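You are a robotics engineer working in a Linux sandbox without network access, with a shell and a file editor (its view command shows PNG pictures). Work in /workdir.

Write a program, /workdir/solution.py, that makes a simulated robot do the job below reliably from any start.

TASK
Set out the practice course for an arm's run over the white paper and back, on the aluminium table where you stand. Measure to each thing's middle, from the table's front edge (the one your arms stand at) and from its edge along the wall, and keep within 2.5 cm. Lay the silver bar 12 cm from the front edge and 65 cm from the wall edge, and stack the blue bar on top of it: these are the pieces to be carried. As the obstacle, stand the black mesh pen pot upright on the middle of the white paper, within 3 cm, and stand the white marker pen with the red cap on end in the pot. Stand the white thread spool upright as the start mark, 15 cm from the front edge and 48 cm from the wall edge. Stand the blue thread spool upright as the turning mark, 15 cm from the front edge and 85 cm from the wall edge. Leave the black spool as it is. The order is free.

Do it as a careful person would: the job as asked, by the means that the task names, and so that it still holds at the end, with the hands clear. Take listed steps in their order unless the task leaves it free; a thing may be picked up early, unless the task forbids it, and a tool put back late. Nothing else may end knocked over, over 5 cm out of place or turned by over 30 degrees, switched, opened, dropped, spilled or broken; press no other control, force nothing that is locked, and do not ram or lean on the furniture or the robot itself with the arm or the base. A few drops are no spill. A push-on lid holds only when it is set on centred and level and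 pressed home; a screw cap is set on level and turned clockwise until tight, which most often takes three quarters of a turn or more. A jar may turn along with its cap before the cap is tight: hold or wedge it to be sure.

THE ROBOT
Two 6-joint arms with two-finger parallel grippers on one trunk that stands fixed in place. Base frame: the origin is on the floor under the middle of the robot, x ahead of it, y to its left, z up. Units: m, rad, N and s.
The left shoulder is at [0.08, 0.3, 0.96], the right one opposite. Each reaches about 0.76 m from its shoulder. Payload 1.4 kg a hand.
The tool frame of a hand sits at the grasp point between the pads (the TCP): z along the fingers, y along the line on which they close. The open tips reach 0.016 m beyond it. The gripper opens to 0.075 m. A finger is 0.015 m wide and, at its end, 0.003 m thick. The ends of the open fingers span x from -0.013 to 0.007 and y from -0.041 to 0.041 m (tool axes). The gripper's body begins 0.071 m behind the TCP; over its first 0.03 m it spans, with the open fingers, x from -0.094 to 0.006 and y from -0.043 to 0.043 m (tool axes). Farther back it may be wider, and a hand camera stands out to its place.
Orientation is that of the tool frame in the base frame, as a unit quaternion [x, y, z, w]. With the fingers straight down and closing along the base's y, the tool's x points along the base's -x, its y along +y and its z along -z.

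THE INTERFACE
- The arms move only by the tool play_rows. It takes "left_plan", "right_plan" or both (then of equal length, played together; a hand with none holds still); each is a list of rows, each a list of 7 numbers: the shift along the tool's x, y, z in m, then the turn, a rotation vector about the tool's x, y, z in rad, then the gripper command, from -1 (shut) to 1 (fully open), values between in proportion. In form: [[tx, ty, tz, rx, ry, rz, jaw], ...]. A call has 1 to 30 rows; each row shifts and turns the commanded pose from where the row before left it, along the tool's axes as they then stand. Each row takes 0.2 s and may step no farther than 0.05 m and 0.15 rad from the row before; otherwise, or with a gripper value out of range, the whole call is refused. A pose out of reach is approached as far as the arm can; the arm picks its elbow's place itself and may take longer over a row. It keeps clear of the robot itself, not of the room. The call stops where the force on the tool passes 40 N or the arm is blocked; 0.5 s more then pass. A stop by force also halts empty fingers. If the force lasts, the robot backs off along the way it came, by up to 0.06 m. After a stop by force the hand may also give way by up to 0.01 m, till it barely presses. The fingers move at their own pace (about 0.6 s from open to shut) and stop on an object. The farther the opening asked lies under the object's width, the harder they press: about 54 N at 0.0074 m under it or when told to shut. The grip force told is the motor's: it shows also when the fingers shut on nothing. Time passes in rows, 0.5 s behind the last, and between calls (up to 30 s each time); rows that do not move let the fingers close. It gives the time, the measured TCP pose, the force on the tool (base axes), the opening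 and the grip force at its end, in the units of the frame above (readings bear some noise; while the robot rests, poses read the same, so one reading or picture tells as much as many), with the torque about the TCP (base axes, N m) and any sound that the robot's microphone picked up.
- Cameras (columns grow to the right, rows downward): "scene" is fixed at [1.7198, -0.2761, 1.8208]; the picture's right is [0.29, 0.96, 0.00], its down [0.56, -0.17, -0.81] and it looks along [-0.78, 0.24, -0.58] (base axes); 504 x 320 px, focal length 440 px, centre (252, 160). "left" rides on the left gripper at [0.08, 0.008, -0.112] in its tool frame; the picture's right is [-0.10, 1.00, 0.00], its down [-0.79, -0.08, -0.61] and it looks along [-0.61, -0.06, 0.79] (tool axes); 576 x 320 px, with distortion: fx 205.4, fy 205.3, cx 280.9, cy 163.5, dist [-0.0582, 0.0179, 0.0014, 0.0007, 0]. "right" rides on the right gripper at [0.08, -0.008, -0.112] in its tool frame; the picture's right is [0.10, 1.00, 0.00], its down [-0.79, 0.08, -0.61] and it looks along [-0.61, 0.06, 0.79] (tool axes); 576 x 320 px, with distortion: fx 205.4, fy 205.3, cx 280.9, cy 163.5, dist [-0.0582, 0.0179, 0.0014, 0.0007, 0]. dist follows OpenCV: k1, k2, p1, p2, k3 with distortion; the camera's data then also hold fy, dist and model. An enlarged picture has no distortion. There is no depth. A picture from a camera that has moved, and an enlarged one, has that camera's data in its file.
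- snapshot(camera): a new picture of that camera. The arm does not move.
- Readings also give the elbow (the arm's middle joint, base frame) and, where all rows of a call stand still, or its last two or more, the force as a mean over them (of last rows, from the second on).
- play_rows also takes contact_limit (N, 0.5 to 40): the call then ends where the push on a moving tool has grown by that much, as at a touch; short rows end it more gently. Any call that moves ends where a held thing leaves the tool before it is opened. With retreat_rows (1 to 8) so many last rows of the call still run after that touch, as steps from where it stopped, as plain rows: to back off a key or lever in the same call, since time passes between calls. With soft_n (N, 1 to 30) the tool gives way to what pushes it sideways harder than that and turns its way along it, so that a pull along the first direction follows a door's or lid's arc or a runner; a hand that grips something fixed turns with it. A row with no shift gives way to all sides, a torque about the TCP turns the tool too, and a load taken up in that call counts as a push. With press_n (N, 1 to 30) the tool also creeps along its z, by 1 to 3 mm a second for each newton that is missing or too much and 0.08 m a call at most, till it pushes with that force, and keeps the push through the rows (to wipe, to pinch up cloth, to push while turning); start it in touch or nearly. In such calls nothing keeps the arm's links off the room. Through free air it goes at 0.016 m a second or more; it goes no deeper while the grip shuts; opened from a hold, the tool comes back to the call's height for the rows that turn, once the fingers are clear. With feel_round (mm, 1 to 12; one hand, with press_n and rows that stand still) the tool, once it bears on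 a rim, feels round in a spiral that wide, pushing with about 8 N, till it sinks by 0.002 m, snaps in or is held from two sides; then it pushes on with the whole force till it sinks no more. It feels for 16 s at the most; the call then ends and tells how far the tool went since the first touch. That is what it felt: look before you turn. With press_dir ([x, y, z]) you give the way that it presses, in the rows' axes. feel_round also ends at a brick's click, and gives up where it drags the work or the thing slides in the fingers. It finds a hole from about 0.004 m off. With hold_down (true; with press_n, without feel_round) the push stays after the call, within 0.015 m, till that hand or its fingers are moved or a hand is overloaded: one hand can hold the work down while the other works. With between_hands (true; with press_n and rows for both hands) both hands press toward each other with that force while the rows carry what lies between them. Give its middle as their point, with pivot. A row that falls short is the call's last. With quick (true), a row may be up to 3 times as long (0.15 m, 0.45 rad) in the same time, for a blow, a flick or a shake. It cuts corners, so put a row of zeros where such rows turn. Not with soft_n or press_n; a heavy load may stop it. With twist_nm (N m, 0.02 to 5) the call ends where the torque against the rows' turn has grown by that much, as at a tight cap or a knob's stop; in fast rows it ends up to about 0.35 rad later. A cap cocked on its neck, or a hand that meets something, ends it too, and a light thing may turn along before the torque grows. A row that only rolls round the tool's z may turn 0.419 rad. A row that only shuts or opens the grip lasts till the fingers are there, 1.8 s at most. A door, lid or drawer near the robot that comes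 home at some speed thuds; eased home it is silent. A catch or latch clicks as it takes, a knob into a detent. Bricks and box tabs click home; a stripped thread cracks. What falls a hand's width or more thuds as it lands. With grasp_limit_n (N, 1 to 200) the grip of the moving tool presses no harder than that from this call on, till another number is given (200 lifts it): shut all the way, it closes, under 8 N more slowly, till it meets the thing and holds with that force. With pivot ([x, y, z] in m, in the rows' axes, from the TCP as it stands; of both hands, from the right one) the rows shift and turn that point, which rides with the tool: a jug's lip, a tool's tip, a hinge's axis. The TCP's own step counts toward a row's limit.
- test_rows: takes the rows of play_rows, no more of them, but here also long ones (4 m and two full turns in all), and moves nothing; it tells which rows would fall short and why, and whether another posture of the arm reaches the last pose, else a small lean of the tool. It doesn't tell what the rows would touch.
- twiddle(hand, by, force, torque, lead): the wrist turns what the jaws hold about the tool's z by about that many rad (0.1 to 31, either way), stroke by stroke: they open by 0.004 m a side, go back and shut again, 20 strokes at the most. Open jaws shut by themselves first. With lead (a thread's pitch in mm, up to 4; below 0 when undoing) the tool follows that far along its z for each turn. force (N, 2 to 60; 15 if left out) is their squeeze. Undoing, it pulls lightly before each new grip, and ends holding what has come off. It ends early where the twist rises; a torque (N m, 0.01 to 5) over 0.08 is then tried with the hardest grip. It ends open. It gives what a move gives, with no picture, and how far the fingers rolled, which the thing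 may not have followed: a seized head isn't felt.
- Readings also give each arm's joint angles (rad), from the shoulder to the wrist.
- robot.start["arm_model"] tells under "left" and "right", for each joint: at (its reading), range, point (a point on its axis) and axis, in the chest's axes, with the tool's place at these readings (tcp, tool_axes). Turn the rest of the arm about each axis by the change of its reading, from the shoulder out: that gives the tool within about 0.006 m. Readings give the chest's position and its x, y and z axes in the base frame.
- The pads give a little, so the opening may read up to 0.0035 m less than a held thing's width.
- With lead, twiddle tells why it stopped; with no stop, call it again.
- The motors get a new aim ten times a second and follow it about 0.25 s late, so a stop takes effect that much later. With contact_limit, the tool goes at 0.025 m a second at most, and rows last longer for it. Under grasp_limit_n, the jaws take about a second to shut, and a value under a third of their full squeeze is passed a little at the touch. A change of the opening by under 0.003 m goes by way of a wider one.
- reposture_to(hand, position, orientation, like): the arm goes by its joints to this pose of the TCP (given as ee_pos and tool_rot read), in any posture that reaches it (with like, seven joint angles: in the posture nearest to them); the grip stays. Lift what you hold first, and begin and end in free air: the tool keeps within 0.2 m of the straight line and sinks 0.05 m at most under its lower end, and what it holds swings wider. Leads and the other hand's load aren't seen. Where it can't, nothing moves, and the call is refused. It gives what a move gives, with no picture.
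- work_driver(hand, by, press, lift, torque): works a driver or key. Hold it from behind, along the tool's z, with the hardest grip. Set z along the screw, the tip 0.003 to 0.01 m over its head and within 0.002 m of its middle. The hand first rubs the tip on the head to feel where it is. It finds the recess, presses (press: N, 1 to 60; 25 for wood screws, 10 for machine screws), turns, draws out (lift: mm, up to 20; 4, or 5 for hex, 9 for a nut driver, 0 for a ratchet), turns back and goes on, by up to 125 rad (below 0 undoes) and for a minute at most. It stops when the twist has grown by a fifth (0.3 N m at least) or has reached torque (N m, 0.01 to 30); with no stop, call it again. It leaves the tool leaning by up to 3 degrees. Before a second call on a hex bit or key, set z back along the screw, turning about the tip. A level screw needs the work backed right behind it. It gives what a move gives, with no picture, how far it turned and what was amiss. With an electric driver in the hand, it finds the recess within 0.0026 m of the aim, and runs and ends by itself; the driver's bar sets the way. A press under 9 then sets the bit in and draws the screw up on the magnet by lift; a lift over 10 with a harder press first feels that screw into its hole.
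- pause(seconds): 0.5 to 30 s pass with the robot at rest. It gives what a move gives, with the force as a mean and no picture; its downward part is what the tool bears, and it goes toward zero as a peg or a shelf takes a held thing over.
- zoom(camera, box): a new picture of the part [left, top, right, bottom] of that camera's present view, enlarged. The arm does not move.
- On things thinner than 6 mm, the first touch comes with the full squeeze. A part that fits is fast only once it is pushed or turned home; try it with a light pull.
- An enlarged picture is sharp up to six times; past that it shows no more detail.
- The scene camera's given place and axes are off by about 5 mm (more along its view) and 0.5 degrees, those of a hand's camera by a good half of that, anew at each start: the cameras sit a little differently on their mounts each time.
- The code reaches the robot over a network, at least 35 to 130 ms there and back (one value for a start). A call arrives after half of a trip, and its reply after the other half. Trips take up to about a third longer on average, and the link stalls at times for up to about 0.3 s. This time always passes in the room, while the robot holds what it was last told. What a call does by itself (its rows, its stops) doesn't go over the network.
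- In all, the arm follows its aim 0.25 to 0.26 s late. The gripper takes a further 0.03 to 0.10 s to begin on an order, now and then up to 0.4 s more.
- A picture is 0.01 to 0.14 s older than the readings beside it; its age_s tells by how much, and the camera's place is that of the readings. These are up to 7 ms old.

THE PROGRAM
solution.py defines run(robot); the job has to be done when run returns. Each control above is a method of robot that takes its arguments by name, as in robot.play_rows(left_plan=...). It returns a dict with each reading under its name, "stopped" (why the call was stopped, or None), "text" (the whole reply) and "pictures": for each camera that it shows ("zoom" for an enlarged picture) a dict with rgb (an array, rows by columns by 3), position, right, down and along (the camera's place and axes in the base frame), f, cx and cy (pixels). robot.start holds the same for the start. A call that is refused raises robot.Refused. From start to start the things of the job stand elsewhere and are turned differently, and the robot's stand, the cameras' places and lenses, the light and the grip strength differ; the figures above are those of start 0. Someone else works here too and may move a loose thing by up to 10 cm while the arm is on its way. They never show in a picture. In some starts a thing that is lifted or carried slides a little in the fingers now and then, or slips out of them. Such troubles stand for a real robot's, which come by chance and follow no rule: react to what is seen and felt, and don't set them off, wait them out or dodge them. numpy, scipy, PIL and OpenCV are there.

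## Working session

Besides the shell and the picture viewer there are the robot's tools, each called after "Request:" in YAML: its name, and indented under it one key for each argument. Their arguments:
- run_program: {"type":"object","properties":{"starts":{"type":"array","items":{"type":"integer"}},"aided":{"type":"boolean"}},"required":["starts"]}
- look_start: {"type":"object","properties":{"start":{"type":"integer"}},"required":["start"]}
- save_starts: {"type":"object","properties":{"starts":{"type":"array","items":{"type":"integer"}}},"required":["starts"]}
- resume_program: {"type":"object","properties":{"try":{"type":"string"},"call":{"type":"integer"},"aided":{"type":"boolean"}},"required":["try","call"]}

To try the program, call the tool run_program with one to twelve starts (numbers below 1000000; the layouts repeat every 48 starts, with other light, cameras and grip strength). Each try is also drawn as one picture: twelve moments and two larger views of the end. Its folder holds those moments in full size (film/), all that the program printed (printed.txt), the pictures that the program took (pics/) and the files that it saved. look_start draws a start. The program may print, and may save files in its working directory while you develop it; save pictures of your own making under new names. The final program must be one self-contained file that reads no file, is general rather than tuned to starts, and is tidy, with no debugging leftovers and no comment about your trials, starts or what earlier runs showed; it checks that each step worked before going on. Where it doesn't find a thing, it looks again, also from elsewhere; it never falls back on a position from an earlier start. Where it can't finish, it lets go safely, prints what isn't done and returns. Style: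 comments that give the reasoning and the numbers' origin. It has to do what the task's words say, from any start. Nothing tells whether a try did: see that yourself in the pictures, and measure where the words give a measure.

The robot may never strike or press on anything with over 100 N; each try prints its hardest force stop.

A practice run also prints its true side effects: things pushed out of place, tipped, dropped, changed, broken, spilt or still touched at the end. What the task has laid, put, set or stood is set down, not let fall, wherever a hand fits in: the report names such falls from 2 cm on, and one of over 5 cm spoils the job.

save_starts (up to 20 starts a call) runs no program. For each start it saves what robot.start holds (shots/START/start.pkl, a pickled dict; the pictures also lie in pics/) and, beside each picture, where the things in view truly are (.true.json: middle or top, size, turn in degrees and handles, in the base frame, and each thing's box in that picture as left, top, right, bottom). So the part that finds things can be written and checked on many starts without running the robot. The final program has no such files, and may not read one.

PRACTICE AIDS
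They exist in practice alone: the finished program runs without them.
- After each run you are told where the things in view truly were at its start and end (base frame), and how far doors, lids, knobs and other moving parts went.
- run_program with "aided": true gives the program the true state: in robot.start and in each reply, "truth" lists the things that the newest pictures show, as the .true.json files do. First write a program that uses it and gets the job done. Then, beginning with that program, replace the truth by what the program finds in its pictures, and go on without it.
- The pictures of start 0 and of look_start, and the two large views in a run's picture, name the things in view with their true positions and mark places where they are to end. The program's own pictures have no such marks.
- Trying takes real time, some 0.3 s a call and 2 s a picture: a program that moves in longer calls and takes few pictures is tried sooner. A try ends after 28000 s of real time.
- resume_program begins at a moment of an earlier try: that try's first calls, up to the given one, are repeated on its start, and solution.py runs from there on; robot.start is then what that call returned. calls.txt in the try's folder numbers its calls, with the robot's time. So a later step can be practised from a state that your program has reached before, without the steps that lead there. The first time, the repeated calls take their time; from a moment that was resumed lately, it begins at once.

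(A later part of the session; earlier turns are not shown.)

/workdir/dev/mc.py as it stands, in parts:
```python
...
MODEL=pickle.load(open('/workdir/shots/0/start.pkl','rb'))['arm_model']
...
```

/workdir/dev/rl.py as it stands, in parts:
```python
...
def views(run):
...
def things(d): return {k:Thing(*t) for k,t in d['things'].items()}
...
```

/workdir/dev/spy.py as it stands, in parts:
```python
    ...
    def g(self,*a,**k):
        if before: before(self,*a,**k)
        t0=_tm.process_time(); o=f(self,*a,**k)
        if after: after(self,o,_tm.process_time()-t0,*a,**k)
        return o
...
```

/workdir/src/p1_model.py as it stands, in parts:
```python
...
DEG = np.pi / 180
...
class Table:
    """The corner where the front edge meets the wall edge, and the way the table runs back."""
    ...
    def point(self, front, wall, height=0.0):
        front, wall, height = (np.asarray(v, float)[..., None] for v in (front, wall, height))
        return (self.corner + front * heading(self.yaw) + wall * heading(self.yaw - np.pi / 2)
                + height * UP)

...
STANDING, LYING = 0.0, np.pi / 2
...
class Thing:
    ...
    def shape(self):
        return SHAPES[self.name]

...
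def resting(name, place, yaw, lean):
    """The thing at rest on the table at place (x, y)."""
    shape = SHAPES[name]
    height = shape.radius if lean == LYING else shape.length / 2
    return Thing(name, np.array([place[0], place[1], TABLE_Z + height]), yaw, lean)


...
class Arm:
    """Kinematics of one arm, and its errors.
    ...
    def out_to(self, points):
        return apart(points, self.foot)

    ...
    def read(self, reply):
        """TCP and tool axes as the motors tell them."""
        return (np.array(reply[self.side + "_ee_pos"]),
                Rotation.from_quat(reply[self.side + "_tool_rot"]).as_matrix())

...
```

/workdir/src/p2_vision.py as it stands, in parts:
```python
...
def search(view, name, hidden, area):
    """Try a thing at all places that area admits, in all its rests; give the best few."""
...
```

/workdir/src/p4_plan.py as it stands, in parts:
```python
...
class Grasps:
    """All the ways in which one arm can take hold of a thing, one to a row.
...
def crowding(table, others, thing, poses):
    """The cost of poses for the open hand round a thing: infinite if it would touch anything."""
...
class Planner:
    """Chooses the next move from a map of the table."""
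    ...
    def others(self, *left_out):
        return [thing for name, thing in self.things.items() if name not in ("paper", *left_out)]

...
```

```bash
cd /workdir && tail -n +217 runs/038_start544/dbg.txt | head -50 | cut -c1-200; python3 - <<'E'
import cv2,numpy as np
d='/workdir/runs/038_start544/'
a=[cv2.imread(d+n) for n in ('v396_left.jpg','v413_left.jpg','v442_left.jpg')]
s=[cv2.imread(d+n) for n in ('v412_scene.jpg','v441_scene.jpg','v460_scene.jpg')]
print(s[0].shape)
h,w=s[0].shape[:2]
s=[cv2.resize(x,(576,int(576*h/w))) for x in s]
cv2.imwrite('/workdir/view/a.png',np.vstack([np.hstack(a),np.hstack(s)]))
E
```

```text
#379 MOVE 0s left marker(0.118,0.271,45) -> marker(0.359,0.631,lean0) tilt 15/95 way 3 h25
  #380 l go [0.396 0.501 1.033] y45 t15 r-0 err(ahead,side,up)[-2.6  2.3 -1.4] [ 0.1  0.1 -0.5] F[-7.2 -2.8 -4.4] w50.3 g0  
  #381 l go [0.456 0.5   0.944] y45 t15 r0 err(ahead,side,up)[-1.7 -1.   5.1] [-0.5 -0.1 -0.3] F[-9.4 -3.3 -3.7] w50.3 g0  
  #391 aim corr [ 2.5 -2.5  0. ] -0.9
  #392 l go [0.462 0.502 0.899] y44 t15 r0 err(ahead,side,up)[2.6 0.1 1.9] [0.5 0.4 0.1] F[-0.1  0.6  1.8] w50.3 g0  
  #393 l go [0.465 0.505 0.869] y44 t15 r0 err(ahead,side,up)[-0.4  0.1 -2.1] [ 0.3 -0.1  0.1] F[-3.3 -1.5  1.2] w50.3 g0  
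  #394 l fingers 0.000 -> w19.2 grip 59.2 z0.8673 F[ 1.4 -0.5  3. ]
  #396 PEEK gripped off(ahead,side,up) [ 0.7 -0.4  2.1] {'yaw': 46.0, 'tilt': 0, 'foot_top_z': [0.85, 0.868]}
  #397 l go [0.469 0.507 0.897] y44 t19 r0 err(ahead,side,up)[ -2.1   1.6 -17.7] [ 0.  -2.   0.4] F[-0.2 -0.4 -3.3] w19.2 g59  
  #398 l go [0.469 0.507 0.897] y44 t19 r0 err(ahead,side,up)[ 0.5 -0.3  3. ] [-0.2  0.5 -0.1] F[ 0.7  0.7 -1.3] w19.2 g59  
  #399 l go [0.575 0.389 0.975] y19 t60 r0 err(ahead,side,up)[-1.5  0.9  0.6] [ 0.4 -0.1  0.1] F[2.2 1.2 1. ] w19.2 g59  CL
  #400 l go [0.629 0.255 1.07 ] y-3 t72 r0 err(ahead,side,up)[-1.6 -0.3  0.1] [ 0.  -0.2  0.4] F[5.8 0.8 1.5] w18.5 g59  CL
  #401 l go [0.666 0.111 1.117] y-17 t95 r0 err(ahead,side,up)[ 0.5 -2.4 -2.5] [-0.2 -0.2  0.2] F[ 0.2  0.6 -2.3] w18.3 g59  CL
  #402 l go [0.666 0.111 1.117] y-17 t95 r0 err(ahead,side,up)[ 0.9 -1.4 -2.6] [-0.2 -0.2  0. ] F[ 0.2 -0.7 -1.5] w18.2 g59  
  #403 l go [0.666 0.111 1.117] y-17 t95 r0 err(ahead,side,up)[ 0.5  0.2 -1.7] [-0.2 -0.2  0. ] F[ 1.1 -0.5 -2.1] w18.2 g59  
  #413 PEEK above off(ahead,side,up) [52.8  1.1 -2.4] {'yaw': 164.0, 'tilt': 127, 'foot_top_z': [0.998, 1.118]}
  #414 l go [0.666 0.111 1.105] y-17 t95 r0 err(ahead,side,up)[ 0.4 -0.1 10.4] [0.1 0.6 0. ] F[-5.5  2.1 -1.5] w0.0 g41 stopped in row 4 (left hand): the held thing left the tool; the comman 
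  #415 l go [0.666 0.111 1.105] y-17 t96 r0 err(ahead,side,up)[-1.  -0.5  5.6] [-0.1  0.2 -0. ] F[ 1.3 -1.2  1.6] w0.0 g40  
  #416 l go [0.666 0.111 1.101] y-17 t95 r0 err(ahead,side,up)[-1.  -0.9  4.3] [-0.3  0.5  0. ] F[ 0.4 -0.5  2.6] w0.0 g41  
  #417 l go [0.666 0.111 1.095] y-17 t95 r0 err(ahead,side,up)[ 0.5 -0.7 -1.5] [-0.2 -0.2  0.1] F[-0.3 -0.4  2.5] w0.0 g41  
  #418 l go [0.666 0.111 1.084] y-17 t95 r0 err(ahead,side,up)[ 0.8 -0.   2. ] [ 0.2 -0.2 -0. ] F[0.8 0.9 2.5] w0.0 g40  
  #419 l go [0.666 0.111 1.076] y-17 t95 r0 err(ahead,side,up)[-0.2  0.1  0.2] [0.2 0.3 0. ] F[ 0.7 -0.3  3. ] w0.0 g40  
  #420 l go [0.666 0.111 1.066] y-17 t95 r0 err(ahead,side,up)[ 0.2  0.3 -2.4] [-0.  -0.1  0. ] F[-0.2 -0.6  1.8] w0.0 g40  
  #421 l go [0.666 0.111 1.053] y-17 t95 r0 err(ahead,side,up)[ 0.1 -0.7  1.3] [ 0.1  0.1 -0.1] F[-0.1  0.1  3. ] w0.0 g41  
  #422 l go [0.666 0.111 1.045] y-17 t95 r0 err(ahead,side,up)[-1.5  0.6  0.4] [ 0.1  0.1 -0. ] F[ 0.6 -0.3  1.9] w0.0 g41  
  #423 l go [0.666 0.111 1.035] y-17 t95 r0 err(ahead,side,up)[ 0.7  0.2 -1.4] [ 0.2 -0.2 -0. ] F[-0.9 -0.2  2.5] w0.0 g41  
  #424 l go [0.666 0.111 1.024] y-17 t95 r0 err(ahead,side,up)[0.3 0.  0.5] [ 0.2 -0.1 -0. ] F[ 0.4 -0.4  1.6] w0.0 g41  
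  #425 l go [0.666 0.111 1.014] y-17 t95 r0 err(ahead,side,up)[ 0.6 -0.2  0.3] [-0.3 -0.1  0. ] F[-3.1 -0.3  2.4] w0.0 g41  
  #426 l go [0.666 0.111 1.005] y-17 t95 r0 err(ahead,side,up)[ 0.2 -0.4  0.3] [-0.3 -0.1  0. ] F[ 0.1 -1.3  2.5] w0.0 g40  
  #427 l go [0.666 0.111 0.995] y-17 t95 r0 err(ahead,side,up)[-0.5  0.1 -1. ] [-0.   0.3  0.1] F[-2.7  1.2  2.8] w0.0 g40  
  #428 l go [0.666 0.111 0.984] y-17 t95 r0 err(ahead,side,up)[0.2 0.3 1.7] [-0.   0.2  0.1] F[ 0.4 -0.5  1.5] w0.0 g41  
  #429 l go [0.666 0.111 0.976] y-17 t95 r0 err(ahead,side,up)[ 0.6  0.8 -0.9] [ 0.3 -0.3  0. ] F[-1.7  0.8  2.8] w0.0 g41  
  #430 l go [0.666 0.111 0.965] y-17 t95 r0 err(ahead,side,up)[-0.1  0.5  0.8] [0.2 0.1 0.1] F[-0.2  0.   2.5] w0.0 g41  
  #431 l go [0.666 0.111 0.956] y-17 t95 r0 err(ahead,side,up)[ 1.  -1.2  9. ] [-0.   1.3 -0.1] F[-1.1  0.   4.2] w0.0 g40  
  #432 l go [0.667 0.11  0.969] y-17 t96 r-0 err(ahead,side,up)[ 0.   0.4 -4.6] [-0.2  0.2  0. ] F[-1.  -0.2  1.4] w0.0 g41  
  #432 LOWERED -10.9
  #442 PEEK lowered off(ahead,side,up) [ 90.7  97.6 -50.3] {'yaw': 153.0, 'tilt': 38, 'foot_top_z': [0.846, 0.873]}
  #443 l fingers 0.028 -> w28.2 grip 0.0 z0.9647 F[-0.8  0.9  1.6]
  #444 l fingers 0.050 -> w50.1 grip 0.0 z0.9647 F[-0.9  0.1  1.4]
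  #445 l go [0.666 0.11  0.993] y-18 t99 r-0 err(ahead,side,up)[ -0.4   0.1 -20.2] [-0.  -2.4 -0.1] F[ 5.  -1.  -1.9] w50.1 g0  
  #446 l go [0.666 0.11  0.993] y-18 t99 r-0 err(ahead,side,up)[-0.8  0.6 -7.1] [ 0.  -1.3 -0.2] F[ 4.2 -1.9 -4.1] w50.1 g0  
  #447 l go [0.666 0.11  0.993] y-18 t99 r-0 err(ahead,side,up)[-0.6 -0.7 -0. ] [ 0.  -0.  -0.2] F[ 1.4 -1.1 -1.4] w50.1 g0  
  #448 l go [0.613 0.126 1.015] y-18 t97 r-0 err(ahead,side,up)[1.2 0.4 7.7] [ 0.   1.8 -0.1] F[ 5.7 -2.3 -1.5] w50.1 g0  
  #449 l go [0.589 0.137 1.047] y-19 t98 r-0 err(ahead,side,up)[-0.7 -1.9  2.5] [-0.4  0.   0.4] F[ 5.  -3.  -3.1] w50.1 g0  
  #450 l go [0.168 0.468 1.03 ] y57 t15 r0 err(ahead,side,up)[-2.2  0.5  2.7] [0.3 0.1 0.3] F[-2.3 -3.3 -4.4] w50.1 g0  
  #451 l fingers 0.075 -> w74.8 grip 0.0 z1.0323 F[-1.2 -1.6 -1.7]
  #461 l go [0.37 0.26 1.03] y-12 t15 r0 err(ahead,side,up)[-3.5  2.   1.6] [ 0.8 -0.   0.1] F[-5.8  1.1 -3.4] w74.8 g0  
  #463 l go [0.43 0.31 1.03] y-58 t25 r0 err(ahead,side,up)[ 4.1  0.9 -1. ] [-0.3  0.   0.4] F[-3.  -0.9 -1.7] w74.8 g0  
  #465 l go [0.52 0.17 1.03] y-18 t40 r0 err(ahead,side,up)[-2.5  1.8  1.5] [-0.6 -0.5 -0.5] F[-8.2  3.  -4.6] w74.8 g0  
  #467 l go [0.39 0.12 1.03] y28 t25 r0 err(ahead,side,up)[ 3.2 -2.7 -0.6] [ 0.1  0.4 -0.6] F[ 3.5 -1.6  1.5] w74.8 g0  
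(787, 1026, 3)
```

View /workdir/view/a.png

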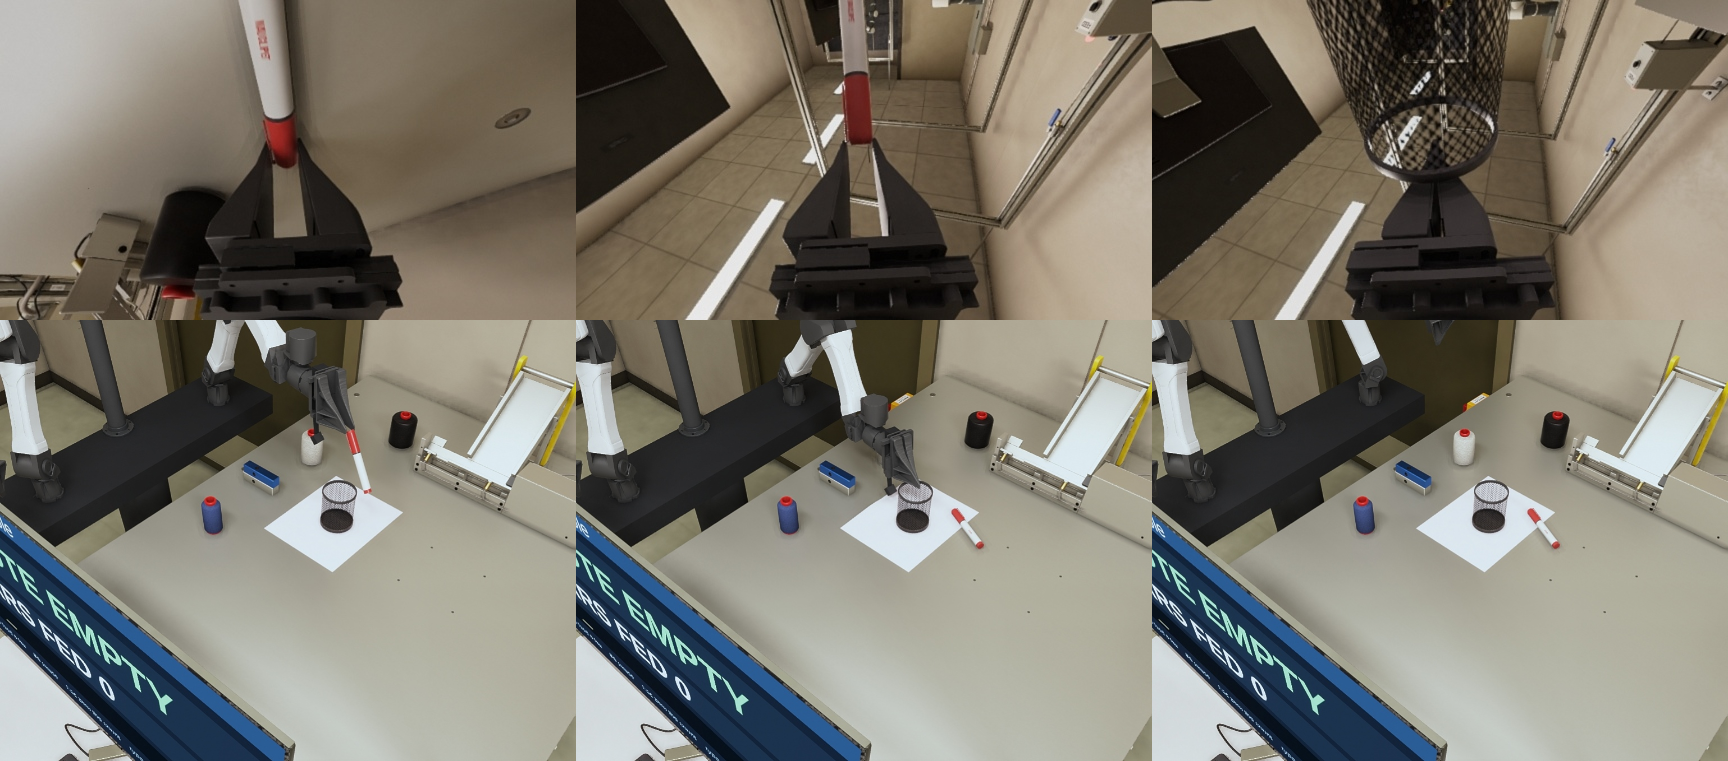

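```bash
cd /workdir && cat > dev/t55.py <<'E'
import glob,re,sys
import numpy as np
rows=[]
for f in sorted(glob.glob('runs/0[123]*/dbg.txt')):
    mv=None
    for l in open(f):
        if ' MOVE ' in l:
            if mv and mv.get('g'): rows.append(mv)
            mv=dict(run=f.split('/')[1],line=l.split('marker')[-1].strip(),w=[]) if re.search(r'-> marker\([^)]*lean0',l) else None
        if not mv: continue
        if 'PEEK gripped' in l: mv['g']=l.split('up)')[-1].strip()[:50]
        if 'PEEK above' in l: mv['a']=l.split('up)')[-1].strip()[:52]
        if 'left the tool' in l: mv['slip']=l[:7]
        m=re.search(r' w([\d.]+) g(\d+)',l)
        if m and int(m[2])>20 and 'a' not in mv: mv['w'].append(float(m[1]))
        if 'LOWERED' in l: mv['low']=l.split()[-1]
    if mv and mv.get('g'): rows.append(mv)
for r in rows: print(r['run'].ljust(13),re.search(r'tilt \S+',r['line'])[0].ljust(12),'|',r.get('a','').ljust(52),r['w'][:1],r['w'][-1:],r.get('low'),r.get('slip',''))
print(len(rows))
E
python3 dev/t55.py | tail -125 | sed "s/'foot[^ ]*//; s/[{}']//g; s/  */ /g" | cut -c1-120
```

```text
010_start10 tilt 10/90 | [ 9. -1. -8.3] yaw: -24.0, tilt: 80, [19.2] [19.2] None 
010_start12 tilt 10/90 | [ 4.9 -7. -3.5] yaw: -26.0, tilt: 99, [19.5] [19.5] None 
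010_start2 tilt 15/95 | [-3.7 1.7 -1. ] yaw: -14.0, tilt: 80, [19.0] [18.8] None 
010_start3 tilt 15/95 | [-8.3 4.1 3. ] yaw: -15.0, tilt: 80, [18.1] [18.1] None 
010_start4 tilt 15/95 | [-4.9 -2.1 -1.9] yaw: -25.0, tilt: 79, [19.2] [19.2] None 
010_start6 tilt 15/95 | [-14.8 0.5 4.8] yaw: -16.0, tilt: 80, [19.1] [18.9] None 
010_start9 tilt 15/95 | [0.0] [0.0] None Trying 
010_start9 tilt 15/95 | [-8. 2.7 4.1] yaw: -20.0, tilt: 84, [16.9] [16.7] None 
012_start0 tilt 5/95 | [-1.7 -2.1 1.2] yaw: -40.0, tilt: 90, [19.4] [19.4] -0.7 
012_start11 tilt 15/95 | [-0.7 2.8 1.4] yaw: 38.0, tilt: 80, [19.1] [18.9] -1.2 
012_start13 tilt 15/95 | [-2.9 0. -7.5] yaw: -14.0, tilt: 80, [19.6] [19.6] 7.2 
012_start15 tilt 10/90 | [-5. -1.2 1.8] yaw: -7.0, tilt: 80, [19.1] [19.1] -1.6 
012_start16 tilt 5/95 | [-1.6 1.9 -1.4] yaw: -169.0, tilt: 90, [19.2] [19.2] 1.1 
012_start17 tilt 15/95 | [-1.7 -0. 3.4] yaw: -14.0, tilt: 80, [18.7] [18.7] -3.2 
012_start19 tilt 15/95 | [-4.8 -5.7 2.4] yaw: -14.0, tilt: 82, [16.7] [16.7] -3.3 
012_start20 tilt 5/95 | [-3. -0.8 -1.3] yaw: 86.0, tilt: 90, [19.0] [19.0] 1.8 
012_start7 tilt -25/65 | [-2.4 -0.7 1.1] yaw: 157.0, tilt: 91, [18.9] [18.9] -0.7 
012_start8 tilt 15/95 | [-0.7 1.3 5.8] yaw: -23.0, tilt: 80, [18.8] [18.8] -6.6 
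013_start17 tilt 5/95 | [-5.8 -2.8 1.2] yaw: 81.0, tilt: 90, [19.3] [19.3] -0.8 
013_start18 tilt 15/95 | [ 8.8 -0.3 82.8] yaw: -23.0, tilt: 94, [15.3] [15.3] -9.2 
013_start19 tilt 15/95 | [-2.1 -3.7 -1.9] yaw: -8.0, tilt: 80, [19.0] [19.0] 0.7 
013_start2 tilt 15/95 | [-2.5 -1.9 4.4] yaw: -19.0, tilt: 80, [19.2] [19.1] -4.9 
013_start21 tilt 15/95 | [ 1.2 -0.6 4. ] yaw: -20.0, tilt: 79, [18.9] [18.7] -4.8 
013_start22 tilt 5/95 | [-2.4 -3.3 -0.5] yaw: -125.0, tilt: 90, [19.4] [19.4] 0.9 
013_start23 tilt 5/95 | [-5.2 -3.2 -0.4] yaw: -55.0, tilt: 89, [18.9] [18.9] 0.5 
013_start24 tilt 15/95 | [-3. -3.1 -0.6] yaw: -13.0, tilt: 80, [19.2] [19.2] 1.0 
013_start25 tilt 5/95 | [19.8] [0.3] None 
013_start25 tilt 0/90 | [-2.9 -5.4 1.5] yaw: 137.0, tilt: 91, [19.2] [19.2] -0.4 
013_start27 tilt 15/95 | [-3.7 0.7 1.4] yaw: -19.0, tilt: 79, [19.5] [19.5] -1.2 
013_start28 tilt 15/95 | [-2.3 -1.5 2.8] yaw: -13.0, tilt: 80, [19.1] [19.1] -3.5 
014_start10 tilt 15/95 | [-4.1 -0.2 0.3] yaw: -22.0, tilt: 86, [16.7] [16.7] 0.3 
014_start18 tilt 15/95 | [-4.4 -3. 2.8] yaw: -16.0, tilt: 80, [19.2] [19.1] -1.5 
014_start26 tilt 15/95 | [-3.7 -2.5 0.9] yaw: -8.0, tilt: 80, [19.4] [19.3] -0.3 
014_start29 tilt 15/95 | [-3.2 0.1 1. ] yaw: -20.0, tilt: 80, [18.9] [18.9] -1.2 
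014_start3 tilt 15/95 | [-4.2 0.1 -0.1] yaw: -15.0, tilt: 82, [18.1] [17.8] 0.0 
014_start30 tilt 15/95 | [-3.7 -0.6 1.4] yaw: -22.0, tilt: 79, [18.8] [18.8] -1.8 
014_start31 tilt 10/90 | [0.4] [0.4] None Looking
014_start31 tilt 15/95 | [-2. -0.4 1.5] yaw: -22.0, tilt: 82, [17.9] [18.0] -1.1 
014_start4 tilt 15/95 | [-4.8 -3.6 -1.3] yaw: -22.0, tilt: 80, [19.3] [19.3] 1.8 
014_start5 tilt 15/95 | [-4.3 -2.7 0.3] yaw: -25.0, tilt: 80, [19.1] [19.1] 0.3 
014_start6 tilt 15/95 | [-3.5 -0.1 4.1] yaw: -15.0, tilt: 79, [18.8] [18.8] -4.5 
014_start9 tilt 15/95 | [2.2] [2.2] None 
014_start9 tilt 15/95 | [-3.1 -1.6 1. ] yaw: -20.0, tilt: 90, [16.6] [16.6] -2.3 
023_start103 tilt 15/95 | [-5.7 -1.6 3. ] yaw: -16.0, tilt: 80, [19.1] [19.1] -4.1 
023_start104 tilt 15/95 | [-1.2 -1.2 3.8] yaw: -18.0, tilt: 80, [19.1] [19.1] -4.6 
023_start108 tilt 15/95 | [-2.2 -0.7 1.3] yaw: -24.0, tilt: 80, [19.2] [19.2] -2.6 
023_start109 tilt 10/90 | [-3.6 -2.5 -0.7] yaw: -16.0, tilt: 80, [19.3] [19.3] 0.6 
023_start111 tilt 10/90 | [-3.4 0.8 -2.1] yaw: -16.0, tilt: 80, [19.4] [19.4] 2.0 
023_start112 tilt 15/95 | [-0.4 2.8 2.9] yaw: -14.0, tilt: 80, [19.2] [19.1] -3.2 
023_start113 tilt 5/95 | [-4.4 -0.9 -1.9] yaw: 78.0, tilt: 90, [18.9] [18.9] 2.6 
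023_start115 tilt 15/95 | [-2.1 -4.9 1.5] yaw: -43.0, tilt: 80, [19.0] [19.0] -2.3 
023_start116 tilt 10/90 | [-3.7 -1.6 -0.3] yaw: -20.0, tilt: 80, [19.2] [19.3] 0.5 
023_start117 tilt 15/95 | [-3.5 0. 4.7] yaw: -21.0, tilt: 80, [19.1] [19.1] -5.1 
023_start96 tilt 15/95 | [-2.6 -0.8 0.1] yaw: -13.0, tilt: 80, [19.4] [19.4] -0.2 
023_start98 tilt 15/95 | [19.2] [0.0] None Looking
023_start98 tilt 15/95 | [-4.3 0.6 3.4] yaw: -18.0, tilt: 81, [16.8] [16.6] -4.5 
025_start192 tilt 10/90 | [-5.3 -1.5 -2. ] yaw: -11.0, tilt: 80, [19.2] [19.2] 2.3 
025_start193 tilt 5/95 | [-3.8 -1.2 3.8] yaw: -103.0, tilt: 90, [19.3] [19.0] -2.4 
025_start195 tilt 15/95 | [-2.2 -1. 1.3] yaw: -19.0, tilt: 79, [19.5] [18.8] -1.7 
025_start197 tilt 15/95 | [-2.9 -2. -1.5] yaw: -25.0, tilt: 80, [19.2] [19.2] 1.3 
025_start198 tilt 15/95 | [-5. -1. -1.6] yaw: -15.0, tilt: 79, [19.3] [19.4] 0.0 
025_start201 tilt 15/95 | [-3.5 0.7 2.4] yaw: -23.0, tilt: 79, [19.0] [19.0] -3.4 
025_start202 tilt 10/90 | [-3.8 -0.8 -1.8] yaw: -26.0, tilt: 79, [19.0] [19.0] 1.9 
025_start203 tilt 15/95 | [-4.4 -0.1 0.5] yaw: -17.0, tilt: 80, [19.2] [19.2] -0.7 
025_start210 tilt 15/95 | [-5.1 -0.5 0.6] yaw: -15.0, tilt: 79, [19.2] [19.2] -0.0 
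025_start214 tilt 15/95 | [-4.5 -2.1 3.2] yaw: -16.0, tilt: 80, [19.0] [19.0] -3.2 
025_start217 tilt 15/95 | [-4.9 -4.1 -0.8] yaw: -22.0, tilt: 80, [18.9] [18.9] 0.9 
025_start221 tilt 10/90 | [-3.2 -3.1 3.4] yaw: -25.0, tilt: 80, [18.9] [18.9] -3.8 
026_start196 tilt 15/95 | [-1.4 -1.3 -1.9] yaw: -24.0, tilt: 80, [19.3] [19.3] 1.4 
026_start199 tilt 15/95 | [-5.6 0.6 0.4] yaw: -22.0, tilt: 80, [19.3] [19.3] -1.1 
026_start200 tilt 15/95 | [-0.7 0.7 4.5] yaw: -18.0, tilt: 80, [19.2] [19.1] -5.2 
026_start204 tilt 10/90 | [-2.9 -1.5 3.3] yaw: -14.0, tilt: 80, [19.2] [19.2] -3.1 
026_start205 tilt 5/95 | [-2.5 -0.7 0.7] yaw: 169.0, tilt: 91, [19.2] [19.2] 0.3 
026_start207 tilt 10/90 | [-5.9 -1. -2.4] yaw: -7.0, tilt: 80, [19.4] [19.4] 2.9 
026_start213 tilt 15/95 | [-4.6 -0.8 -2.8] yaw: -21.0, tilt: 79, [19.0] [19.0] 1.7 
026_start215 tilt 15/95 | [-4.4 -5.6 -5.8] yaw: -22.0, tilt: 79, [18.9] [18.8] 5.6 
026_start216 tilt 15/95 | [-2. -2.6 1.5] yaw: -34.0, tilt: 80, [19.4] [19.0] -1.3 
026_start218 tilt 15/95 | [-3.8 1.5 2.5] yaw: -11.0, tilt: 80, [19.4] [19.1] -3.0 
030_start385 tilt 10/90 | [-3.7 -1.4 1.5] yaw: -26.0, tilt: 82, [18.3] [18.3] -0.8 
030_start387 tilt 15/95 | [-5.2 -1.6 -0.1] yaw: -12.0, tilt: 80, [19.3] [19.3] -0.7 
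030_start389 tilt 15/95 | [-2.9 -2.7 -1.4] yaw: -21.0, tilt: 80, [19.3] [19.3] 1.4 
030_start392 tilt 15/95 | [-1. 1.8 8.1] yaw: -15.0, tilt: 80, [19.2] [19.2] -8.9 
030_start394 tilt 10/90 | [-0.7 -2.1 -0.7] yaw: -19.0, tilt: 80, [19.1] [19.1] 1.2 
030_start397 tilt 5/95 | [-3. 0.4 4.6] yaw: -120.0, tilt: 90, [19.0] [19.2] -4.2 
030_start400 tilt 15/95 | [-1.4 0.9 2. ] yaw: -18.0, tilt: 80, [18.8] [18.8] -1.7 
030_start403 tilt 15/95 | [-3. -2.9 5. ] yaw: -8.0, tilt: 80, [19.2] [19.1] -5.5 
030_start406 tilt 10/90 | [-2.7 0. -0.5] yaw: -20.0, tilt: 81, [19.3] [19.3] 0.3 
030_start409 tilt 10/90 | [-3.7 -2.2 -3.3] yaw: -27.0, tilt: 80, [19.1] [19.1] 4.1 
030_start412 tilt 15/95 | [-3.8 -1.8 3.1] yaw: -9.0, tilt: 80, [19.2] [19.2] -2.9 
030_start415 tilt 15/95 | [-2.2 -1.4 1.3] yaw: -20.0, tilt: 85, [16.7] [16.6] -1.3 
031_start432 tilt 15/95 | [-3.9 -1.1 -0.6] yaw: -20.0, tilt: 80, [19.2] [19.2] 1.2 
031_start434 tilt 15/95 | [-3.4 -1.3 3.8] yaw: -12.0, tilt: 80, [19.5] [19.5] -3.3 
031_start436 tilt 15/95 | [ 0.1 -0.6 1.7] yaw: -26.0, tilt: 80, [19.0] [19.0] -1.5 
031_start438 tilt 15/95 | [-2.4 -0.5 3.6] yaw: -17.0, tilt: 80, [19.0] [19.0] -4.1 
031_start439 tilt 15/95 | [-6.4 -4.3 -2.4] yaw: -12.0, tilt: 80, [19.2] [19.3] 2.9 
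031_start441 tilt 15/95 | [-4.8 -1.7 2.9] yaw: -21.0, tilt: 80, [19.3] [19.3] -3.9 
031_start443 tilt 15/95 | [0.0] [0.0] None Looking
031_start443 tilt 15/95 | [-3.7 -0.7 4.7] yaw: -18.0, tilt: 80, [18.4] [18.4] -3.4 
031_start444 tilt 15/95 | [-1.2 -1.1 3.5] yaw: -11.0, tilt: 80, [19.1] [19.1] -3.5 
031_start447 tilt 10/90 | [-2.7 -1.6 -3.8] yaw: -8.0, tilt: 80, [19.1] [19.1] 3.6 
031_start449 tilt 5/95 | [-6. -1.8 1.2] yaw: 101.0, tilt: 91, [19.4] [19.4] -0.5 
031_start450 tilt 15/95 | [-3.2 -0.9 2.7] yaw: -25.0, tilt: 81, [18.9] [19.2] -1.4 
031_start452 tilt 10/90 | [-4.2 -2.5 -1.4] yaw: -16.0, tilt: 80, [19.2] [19.2] 2.0 
032_start480 tilt 10/90 | [-1. -0.1 -1.7] yaw: -16.0, tilt: 80, [19.5] [18.8] 2.3 
032_start482 tilt 15/95 | [-4.5 0.7 2.4] yaw: -15.0, tilt: 82, [16.9] [16.6] -2.3 
032_start495 tilt 10/90 | [-3.7 0.2 -0.1] yaw: -12.0, tilt: 80, [18.7] [18.7] -0.0 
032_start497 tilt 15/95 | [-6.5 -4.7 6. ] yaw: -15.0, tilt: 80, [19.2] [19.1] -4.6 
032_start500 tilt 10/90 | [-2.2 -1.5 -3.7] yaw: -20.0, tilt: 80, [19.5] [19.5] 3.1 
032_start501 tilt 15/95 | [-4.9 -0.7 1.6] yaw: -15.0, tilt: 80, [19.3] [19.3] -1.7 
032_start503 tilt 10/90 | [-4.7 -3. -2.2] yaw: -27.0, tilt: 80, [19.2] [19.2] 1.8 
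032_start504 tilt 15/95 | [-2.4 -0.9 -0.8] yaw: -17.0, tilt: 93, [16.5] [16.4] 1.4 
032_start506 tilt 15/95 | [19.1] [0.1] None Looking
032_start506 tilt 15/95 | [-4.4 -0.9 1.3] yaw: -26.0, tilt: 83, [17.2] [16.5] -1.2 
032_start507 tilt 10/90 | [-0.8 -2.3 3.9] yaw: -21.0, tilt: 80, [18.9] [18.9] -3.6 
032_start509 tilt 15/95 | [-1.6 -1. 1.2] yaw: -24.0, tilt: 79, [19.0] [19.2] -1.9 
032_start510 tilt 15/95 | [-3.2 -1.5 -2. ] yaw: -24.0, tilt: 79, [19.2] [19.2] 1.8 
038_start421 tilt 10/90 | [-0.6 -1.8 -1.7] yaw: -15.0, tilt: 79, [19.4] [19.4] 0.5 
038_start469 tilt 15/95 | [-2.3 -2. 0.6] yaw: -13.0, tilt: 80, [19.0] [19.0] -0.2 
038_start538 tilt 10/90 | [ 0.8 -0.8 -0.4] yaw: -18.0, tilt: 80, [19.0] [18.9] 0.9 
038_start539 tilt 15/95 | [ 1.2 -2.4 2.3] yaw: -16.0, tilt: 80, [18.7] [18.7] -1.9 
038_start540 tilt 15/95 | [-2.8 -3. 1.5] yaw: -8.0, tilt: 80, [19.0] [19.0] -1.3 
038_start541 tilt 5/95 | [-3.3 -2.1 -1.4] yaw: -62.0, tilt: 90, [19.2] [19.2] 1.8 
038_start543 tilt 10/90 | [-4. -1.1 -1.6] yaw: -11.0, tilt: 80, [19.4] [19.4] 1.1 
038_start544 tilt 15/95 | [52.8 1.1 -2.4] yaw: 164.0, tilt: 127, [19.2] [18.2] -10.9 #414 
125
```

```bash
cd /workdir && cat dev/rl.py; cat dev/t51.py; cat dev/mc.py
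```

```text
"""load logged views of a run"""
import pickle,glob,sys,numpy as np,cv2
for f in sorted(glob.glob('/workdir/src/p*.py')): exec(open(f).read())
np.set_printoptions(precision=3,suppress=True,linewidth=200)
TN={'raw aluminium bar':'silver bar','finished anodised bar':'blue bar','pen pot':'pot','marker pen':'marker','sheet of paper':'paper','thread spool':'black spool'}
def tname(t):
    if t['name']=='part-used thread spool': return 'white spool' if sorted(t['size'])[0]>0.05 else 'blue spool'
    return TN.get(t['name'])
def views(run):
    L=pickle.load(open(f'/workdir/runs/{run}/log.pkl','rb')); out=[]; tr={}
    for x in L:
        if x[1] in('zoom','snapshot'):
            for t in x[3].get('truth',[]):
                if tname(t): tr[tname(t)]=t
                elif 'table top' in t['name']: tr['table']=t
        if x[1]=='view': out.append((x[0],x[2],x[3],dict(tr)))
    return out
def mkview(run,name,d):
    rgb=cv2.imread(f'/workdir/runs/{run}/{name}.jpg')[...,::-1]
    v=View(dict(rgb=rgb,right=d['axes'][:,0],down=d['axes'][:,1],along=d['axes'][:,2],position=d['place'],f=d['focal'][0],fy=d['focal'][1],cx=d['middle'][0],cy=d['middle'][1],dist=d['distortion']))
    v.given=d['given']; v.blind=np.unpackbits(d['blind'])[:rgb.shape[0]*rgb.shape[1]].reshape(rgb.shape[:2]).copy()
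    return v
def things(d): return {k:Thing(*t) for k,t in d['things'].items()}
def draw(v,ths,table=None,scale=1,crop=None,blind=True):
    im=v.rgb[...,::-1].clip(0,255).astype(np.uint8).copy()
    if blind: im[v.blind>0]=(im[v.blind>0]*0.7+[40,0,40]).astype(np.uint8)
    im=cv2.resize(im,None,fx=scale,fy=scale,interpolation=cv2.INTER_CUBIC)
    dot=lambda p,c:[cv2.circle(im,tuple(np.round((q+.5)*scale-.5).astype(int).tolist()),0 if scale<2 else 1,c,-1) for q in p if abs(q).max()<5000]
    for t in ths:
        for cue,c,n in t.parts():
            if v.in_front(c): dot(v.traced(c,n)[1],(0,255,0))
    if table:
        for pts in (table.point(0,np.arange(0,1.2,.02)),table.point(np.arange(0,.5,.02),0)):
            dot(v.pixels(pts[(pts-v.place)@v.axes[:,2]>.03]),(0,0,255))
    if crop is not None:
        c,r=crop; p=((v.pixels(c)+.5)*scale).astype(int); im=im[max(0,p[1]-r):p[1]+r,max(0,p[0]-r):p[0]+r]
    return im
exec(open("/workdir/dev/t49.py").read().split("\nif __name__")[0])
for cal in (None,0,1,2,3):
    P=lay37(cal); out=[]
    for k in range(12):
        t0=time.time(); m=P.next_move(ORDER)
        if m is None: break
        t=m.outcome
        if t.name=='marker' and not t.lying: t=replace(t,lean=.3)
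        P.things[t.name]=t
        out.append(f"{'~' if m.drags else ''}{t.name}{show(P,t)} {time.time()-t0:.0f}s"+(f" {m.grasp[:3]} {np.degrees(m.grasp[3:5]).round()}" if t.name=='blue bar' else ''))
    print(cal,[n for n in ORDER if not P.done(n)],' | '.join(out))
"""planner Monte Carlo: mc.py first last [disturb]"""
import os; os.environ['OMP_NUM_THREADS']='1'
exec(open('/workdir/dev/rl.py').read())
import time
MODEL=pickle.load(open('/workdir/shots/0/start.pkl','rb'))['arm_model']
if not os.path.exists('/workdir/dev/cals.pkl'):
    pickle.dump([views(os.path.basename(r))[-1][2]['arms'] for r in sorted(glob.glob('/workdir/runs/01[23]_*'))],open('/workdir/dev/cals.pkl','wb'))
CALS=pickle.load(open('/workdir/dev/cals.pkl','rb'))
STANDS=[(.312,.744)]*6+[(.312,.694)]*2+[(.312,.644)]*2+[(.312,.794)]*2+[(.362,.744)]*4+[(.362,.794)]*2+[(.362,.694)]*2
R={'blue spool':(.12,.21,.9,1.1),'blue bar':(.23,.345,.34,.46),'marker':(.04,.19,.41,.67),'white spool':(.08,.145,.75,.875),'pot':(.245,.415,.84,.99),'silver bar':(.35,.37,.63,.66)}
def layout(seed):
    g=np.random.default_rng(seed); st=STANDS[g.integers(len(STANDS))]
    if os.environ.get('FAR'): st=(.362,.644)
    table=Table(np.array([*st,.85]),0.)
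    T={'paper':resting('paper',table.point(.358,.642),0.,0.),'black spool':resting('black spool',table.point(.289,.249),0.,0.)}
    for n,(a,b,c,d) in R.items():
        while True:
            t=resting(n,table.point(g.uniform(a,b),g.uniform(c,d)),2*DEG if n=='silver bar' else g.uniform(-np.pi,np.pi),SHAPES[n].rests[0])
            if room(table,[o for k,o in T.items() if k!='paper'],surface(t))>.02 and table.measure(surface(t))[:,0].min()>0: break
        T[n]=t
    arms=[Arm(s,MODEL[s]) for s in('left','right')]; cal=CALS[g.integers(len(CALS))]
    for a in arms: a.offsets,a.shift,a.mount=cal[a.side]
    return Planner(arms,table,T),g
def show(P,t): m=P.table.measure(t.centre); return f"({m[0]:.2f},{m[1]:.2f}"+(f",{np.degrees(wrap(t.yaw)):.0f})" if t.lying else ')')
def sim(seed,disturb=False,stop=None):
    P,g=layout(seed); T=P.things; out=[]; when=g.integers(6) if disturb else -1; tries=Counter(); worst=0
    for k in range(30):
        if k==stop: return P
        t0=time.time(); m=P.next_move([n for n in ORDER if tries[n]<TRIES]); worst=max(worst,time.time()-t0)
        if m is None: break
        tries[P.made_way_for or m.thing.name]+=1
        if k==when:
            for _ in range(100):
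                t=m.thing.shifted(*g.uniform(.05,.09)*heading(g.uniform(0,6.283))[:2])
                if room(P.table,P.others(t.name),surface(t))>.01 and P.table.measure(surface(t))[:,0].min()>0.0: break
            T[t.name]=t; out.append('!'+t.name+show(P,t)); continue
        t=m.outcome
        if t.name=='marker' and not t.lying: t=replace(t,lean=.3)
        T[t.name]=t
        out.append(f"{chr(126) if m.drags else str()}{m.arm.side[0].upper()}:{t.name.split()[0][:2]}{t.name.split()[-1][0]}{'' if P.done(t.name) else '*'+show(P,t)} t{np.degrees(m.grasp[4]):.0f}"+(f" sk{np.degrees(wrap(m.grasp[3]-m.thing.yaw,np.pi)):.0f}" if m.thing.lying and abs(wrap(m.grasp[3]-m.thing.yaw,np.pi))>.01 else ''))
    return P,[n for n in ORDER if not P.done(n)],out,worst
if __name__=='__main__':
    dist=os.environ.get('D')
    seeds=range(int(sys.argv[1]),int(sys.argv[2])) if not os.environ.get('L') else map(int,sys.argv[1:])
    for seed in seeds:
        P,left,out,worst=sim(seed,dist)
        print(seed,'FAIL' if left else 'ok',len(out),f'{worst:.0f}s',P.table.corner[:2],' '.join(n+show(P,P.things[n]) for n in left),'::',' | '.join(out),flush=True)
```

```bash
cd /workdir && cat > dev/t56.py <<'E'
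exec(open("/workdir/dev/mc.py").read().split("\nif __name__")[0])
V=views('038_start544'); d=V[-1][2]
table=Table(*d['table']); T=things(d)
arms=[Arm(s,MODEL[s]) for s in('left','right')]
for a in arms: a.offsets,a.shift,a.mount=d['arms'][a.side]
T['marker']=resting('marker',table.point(.478,.567),153*DEG,LYING)
P=Planner(arms,table,T); m=T['marker']
for a in arms:
    g=Grasps(a,m,True)
    print(a.side,len(g.poses),a.out_to(m.centre))
    if len(g.poses):
        for tag,o in (('all',P.others('marker')),('no pot',P.others('marker','pot')),('no spool',P.others('marker','white spool')),('none',[])):
            c=crowding(table,o,m,g.poses); print(tag,np.isfinite(c).sum())
        print(np.c_[g.poses[:,:3],np.degrees(g.poses[:,3:5]),g.cost,c][:30])
E
python3 dev/t56.py; nproc
```

```text
left 6 0.7361986054945571
all 0
no pot 0
no spool 0
none 0
[[  0.738   0.199   0.867 -27.     60.      1.957     inf]
 [  0.738   0.199   0.867 -12.     57.5     2.339     inf]
 [  0.75    0.193   0.867 -12.     60.      2.409     inf]
 [  0.738   0.199   0.867 -12.     60.      1.882     inf]
 [  0.738   0.199   0.867   3.     57.5     3.182     inf]
 [  0.738   0.199   0.867   3.     60.      2.534     inf]]
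right 0 0.8668297550542994
2
```

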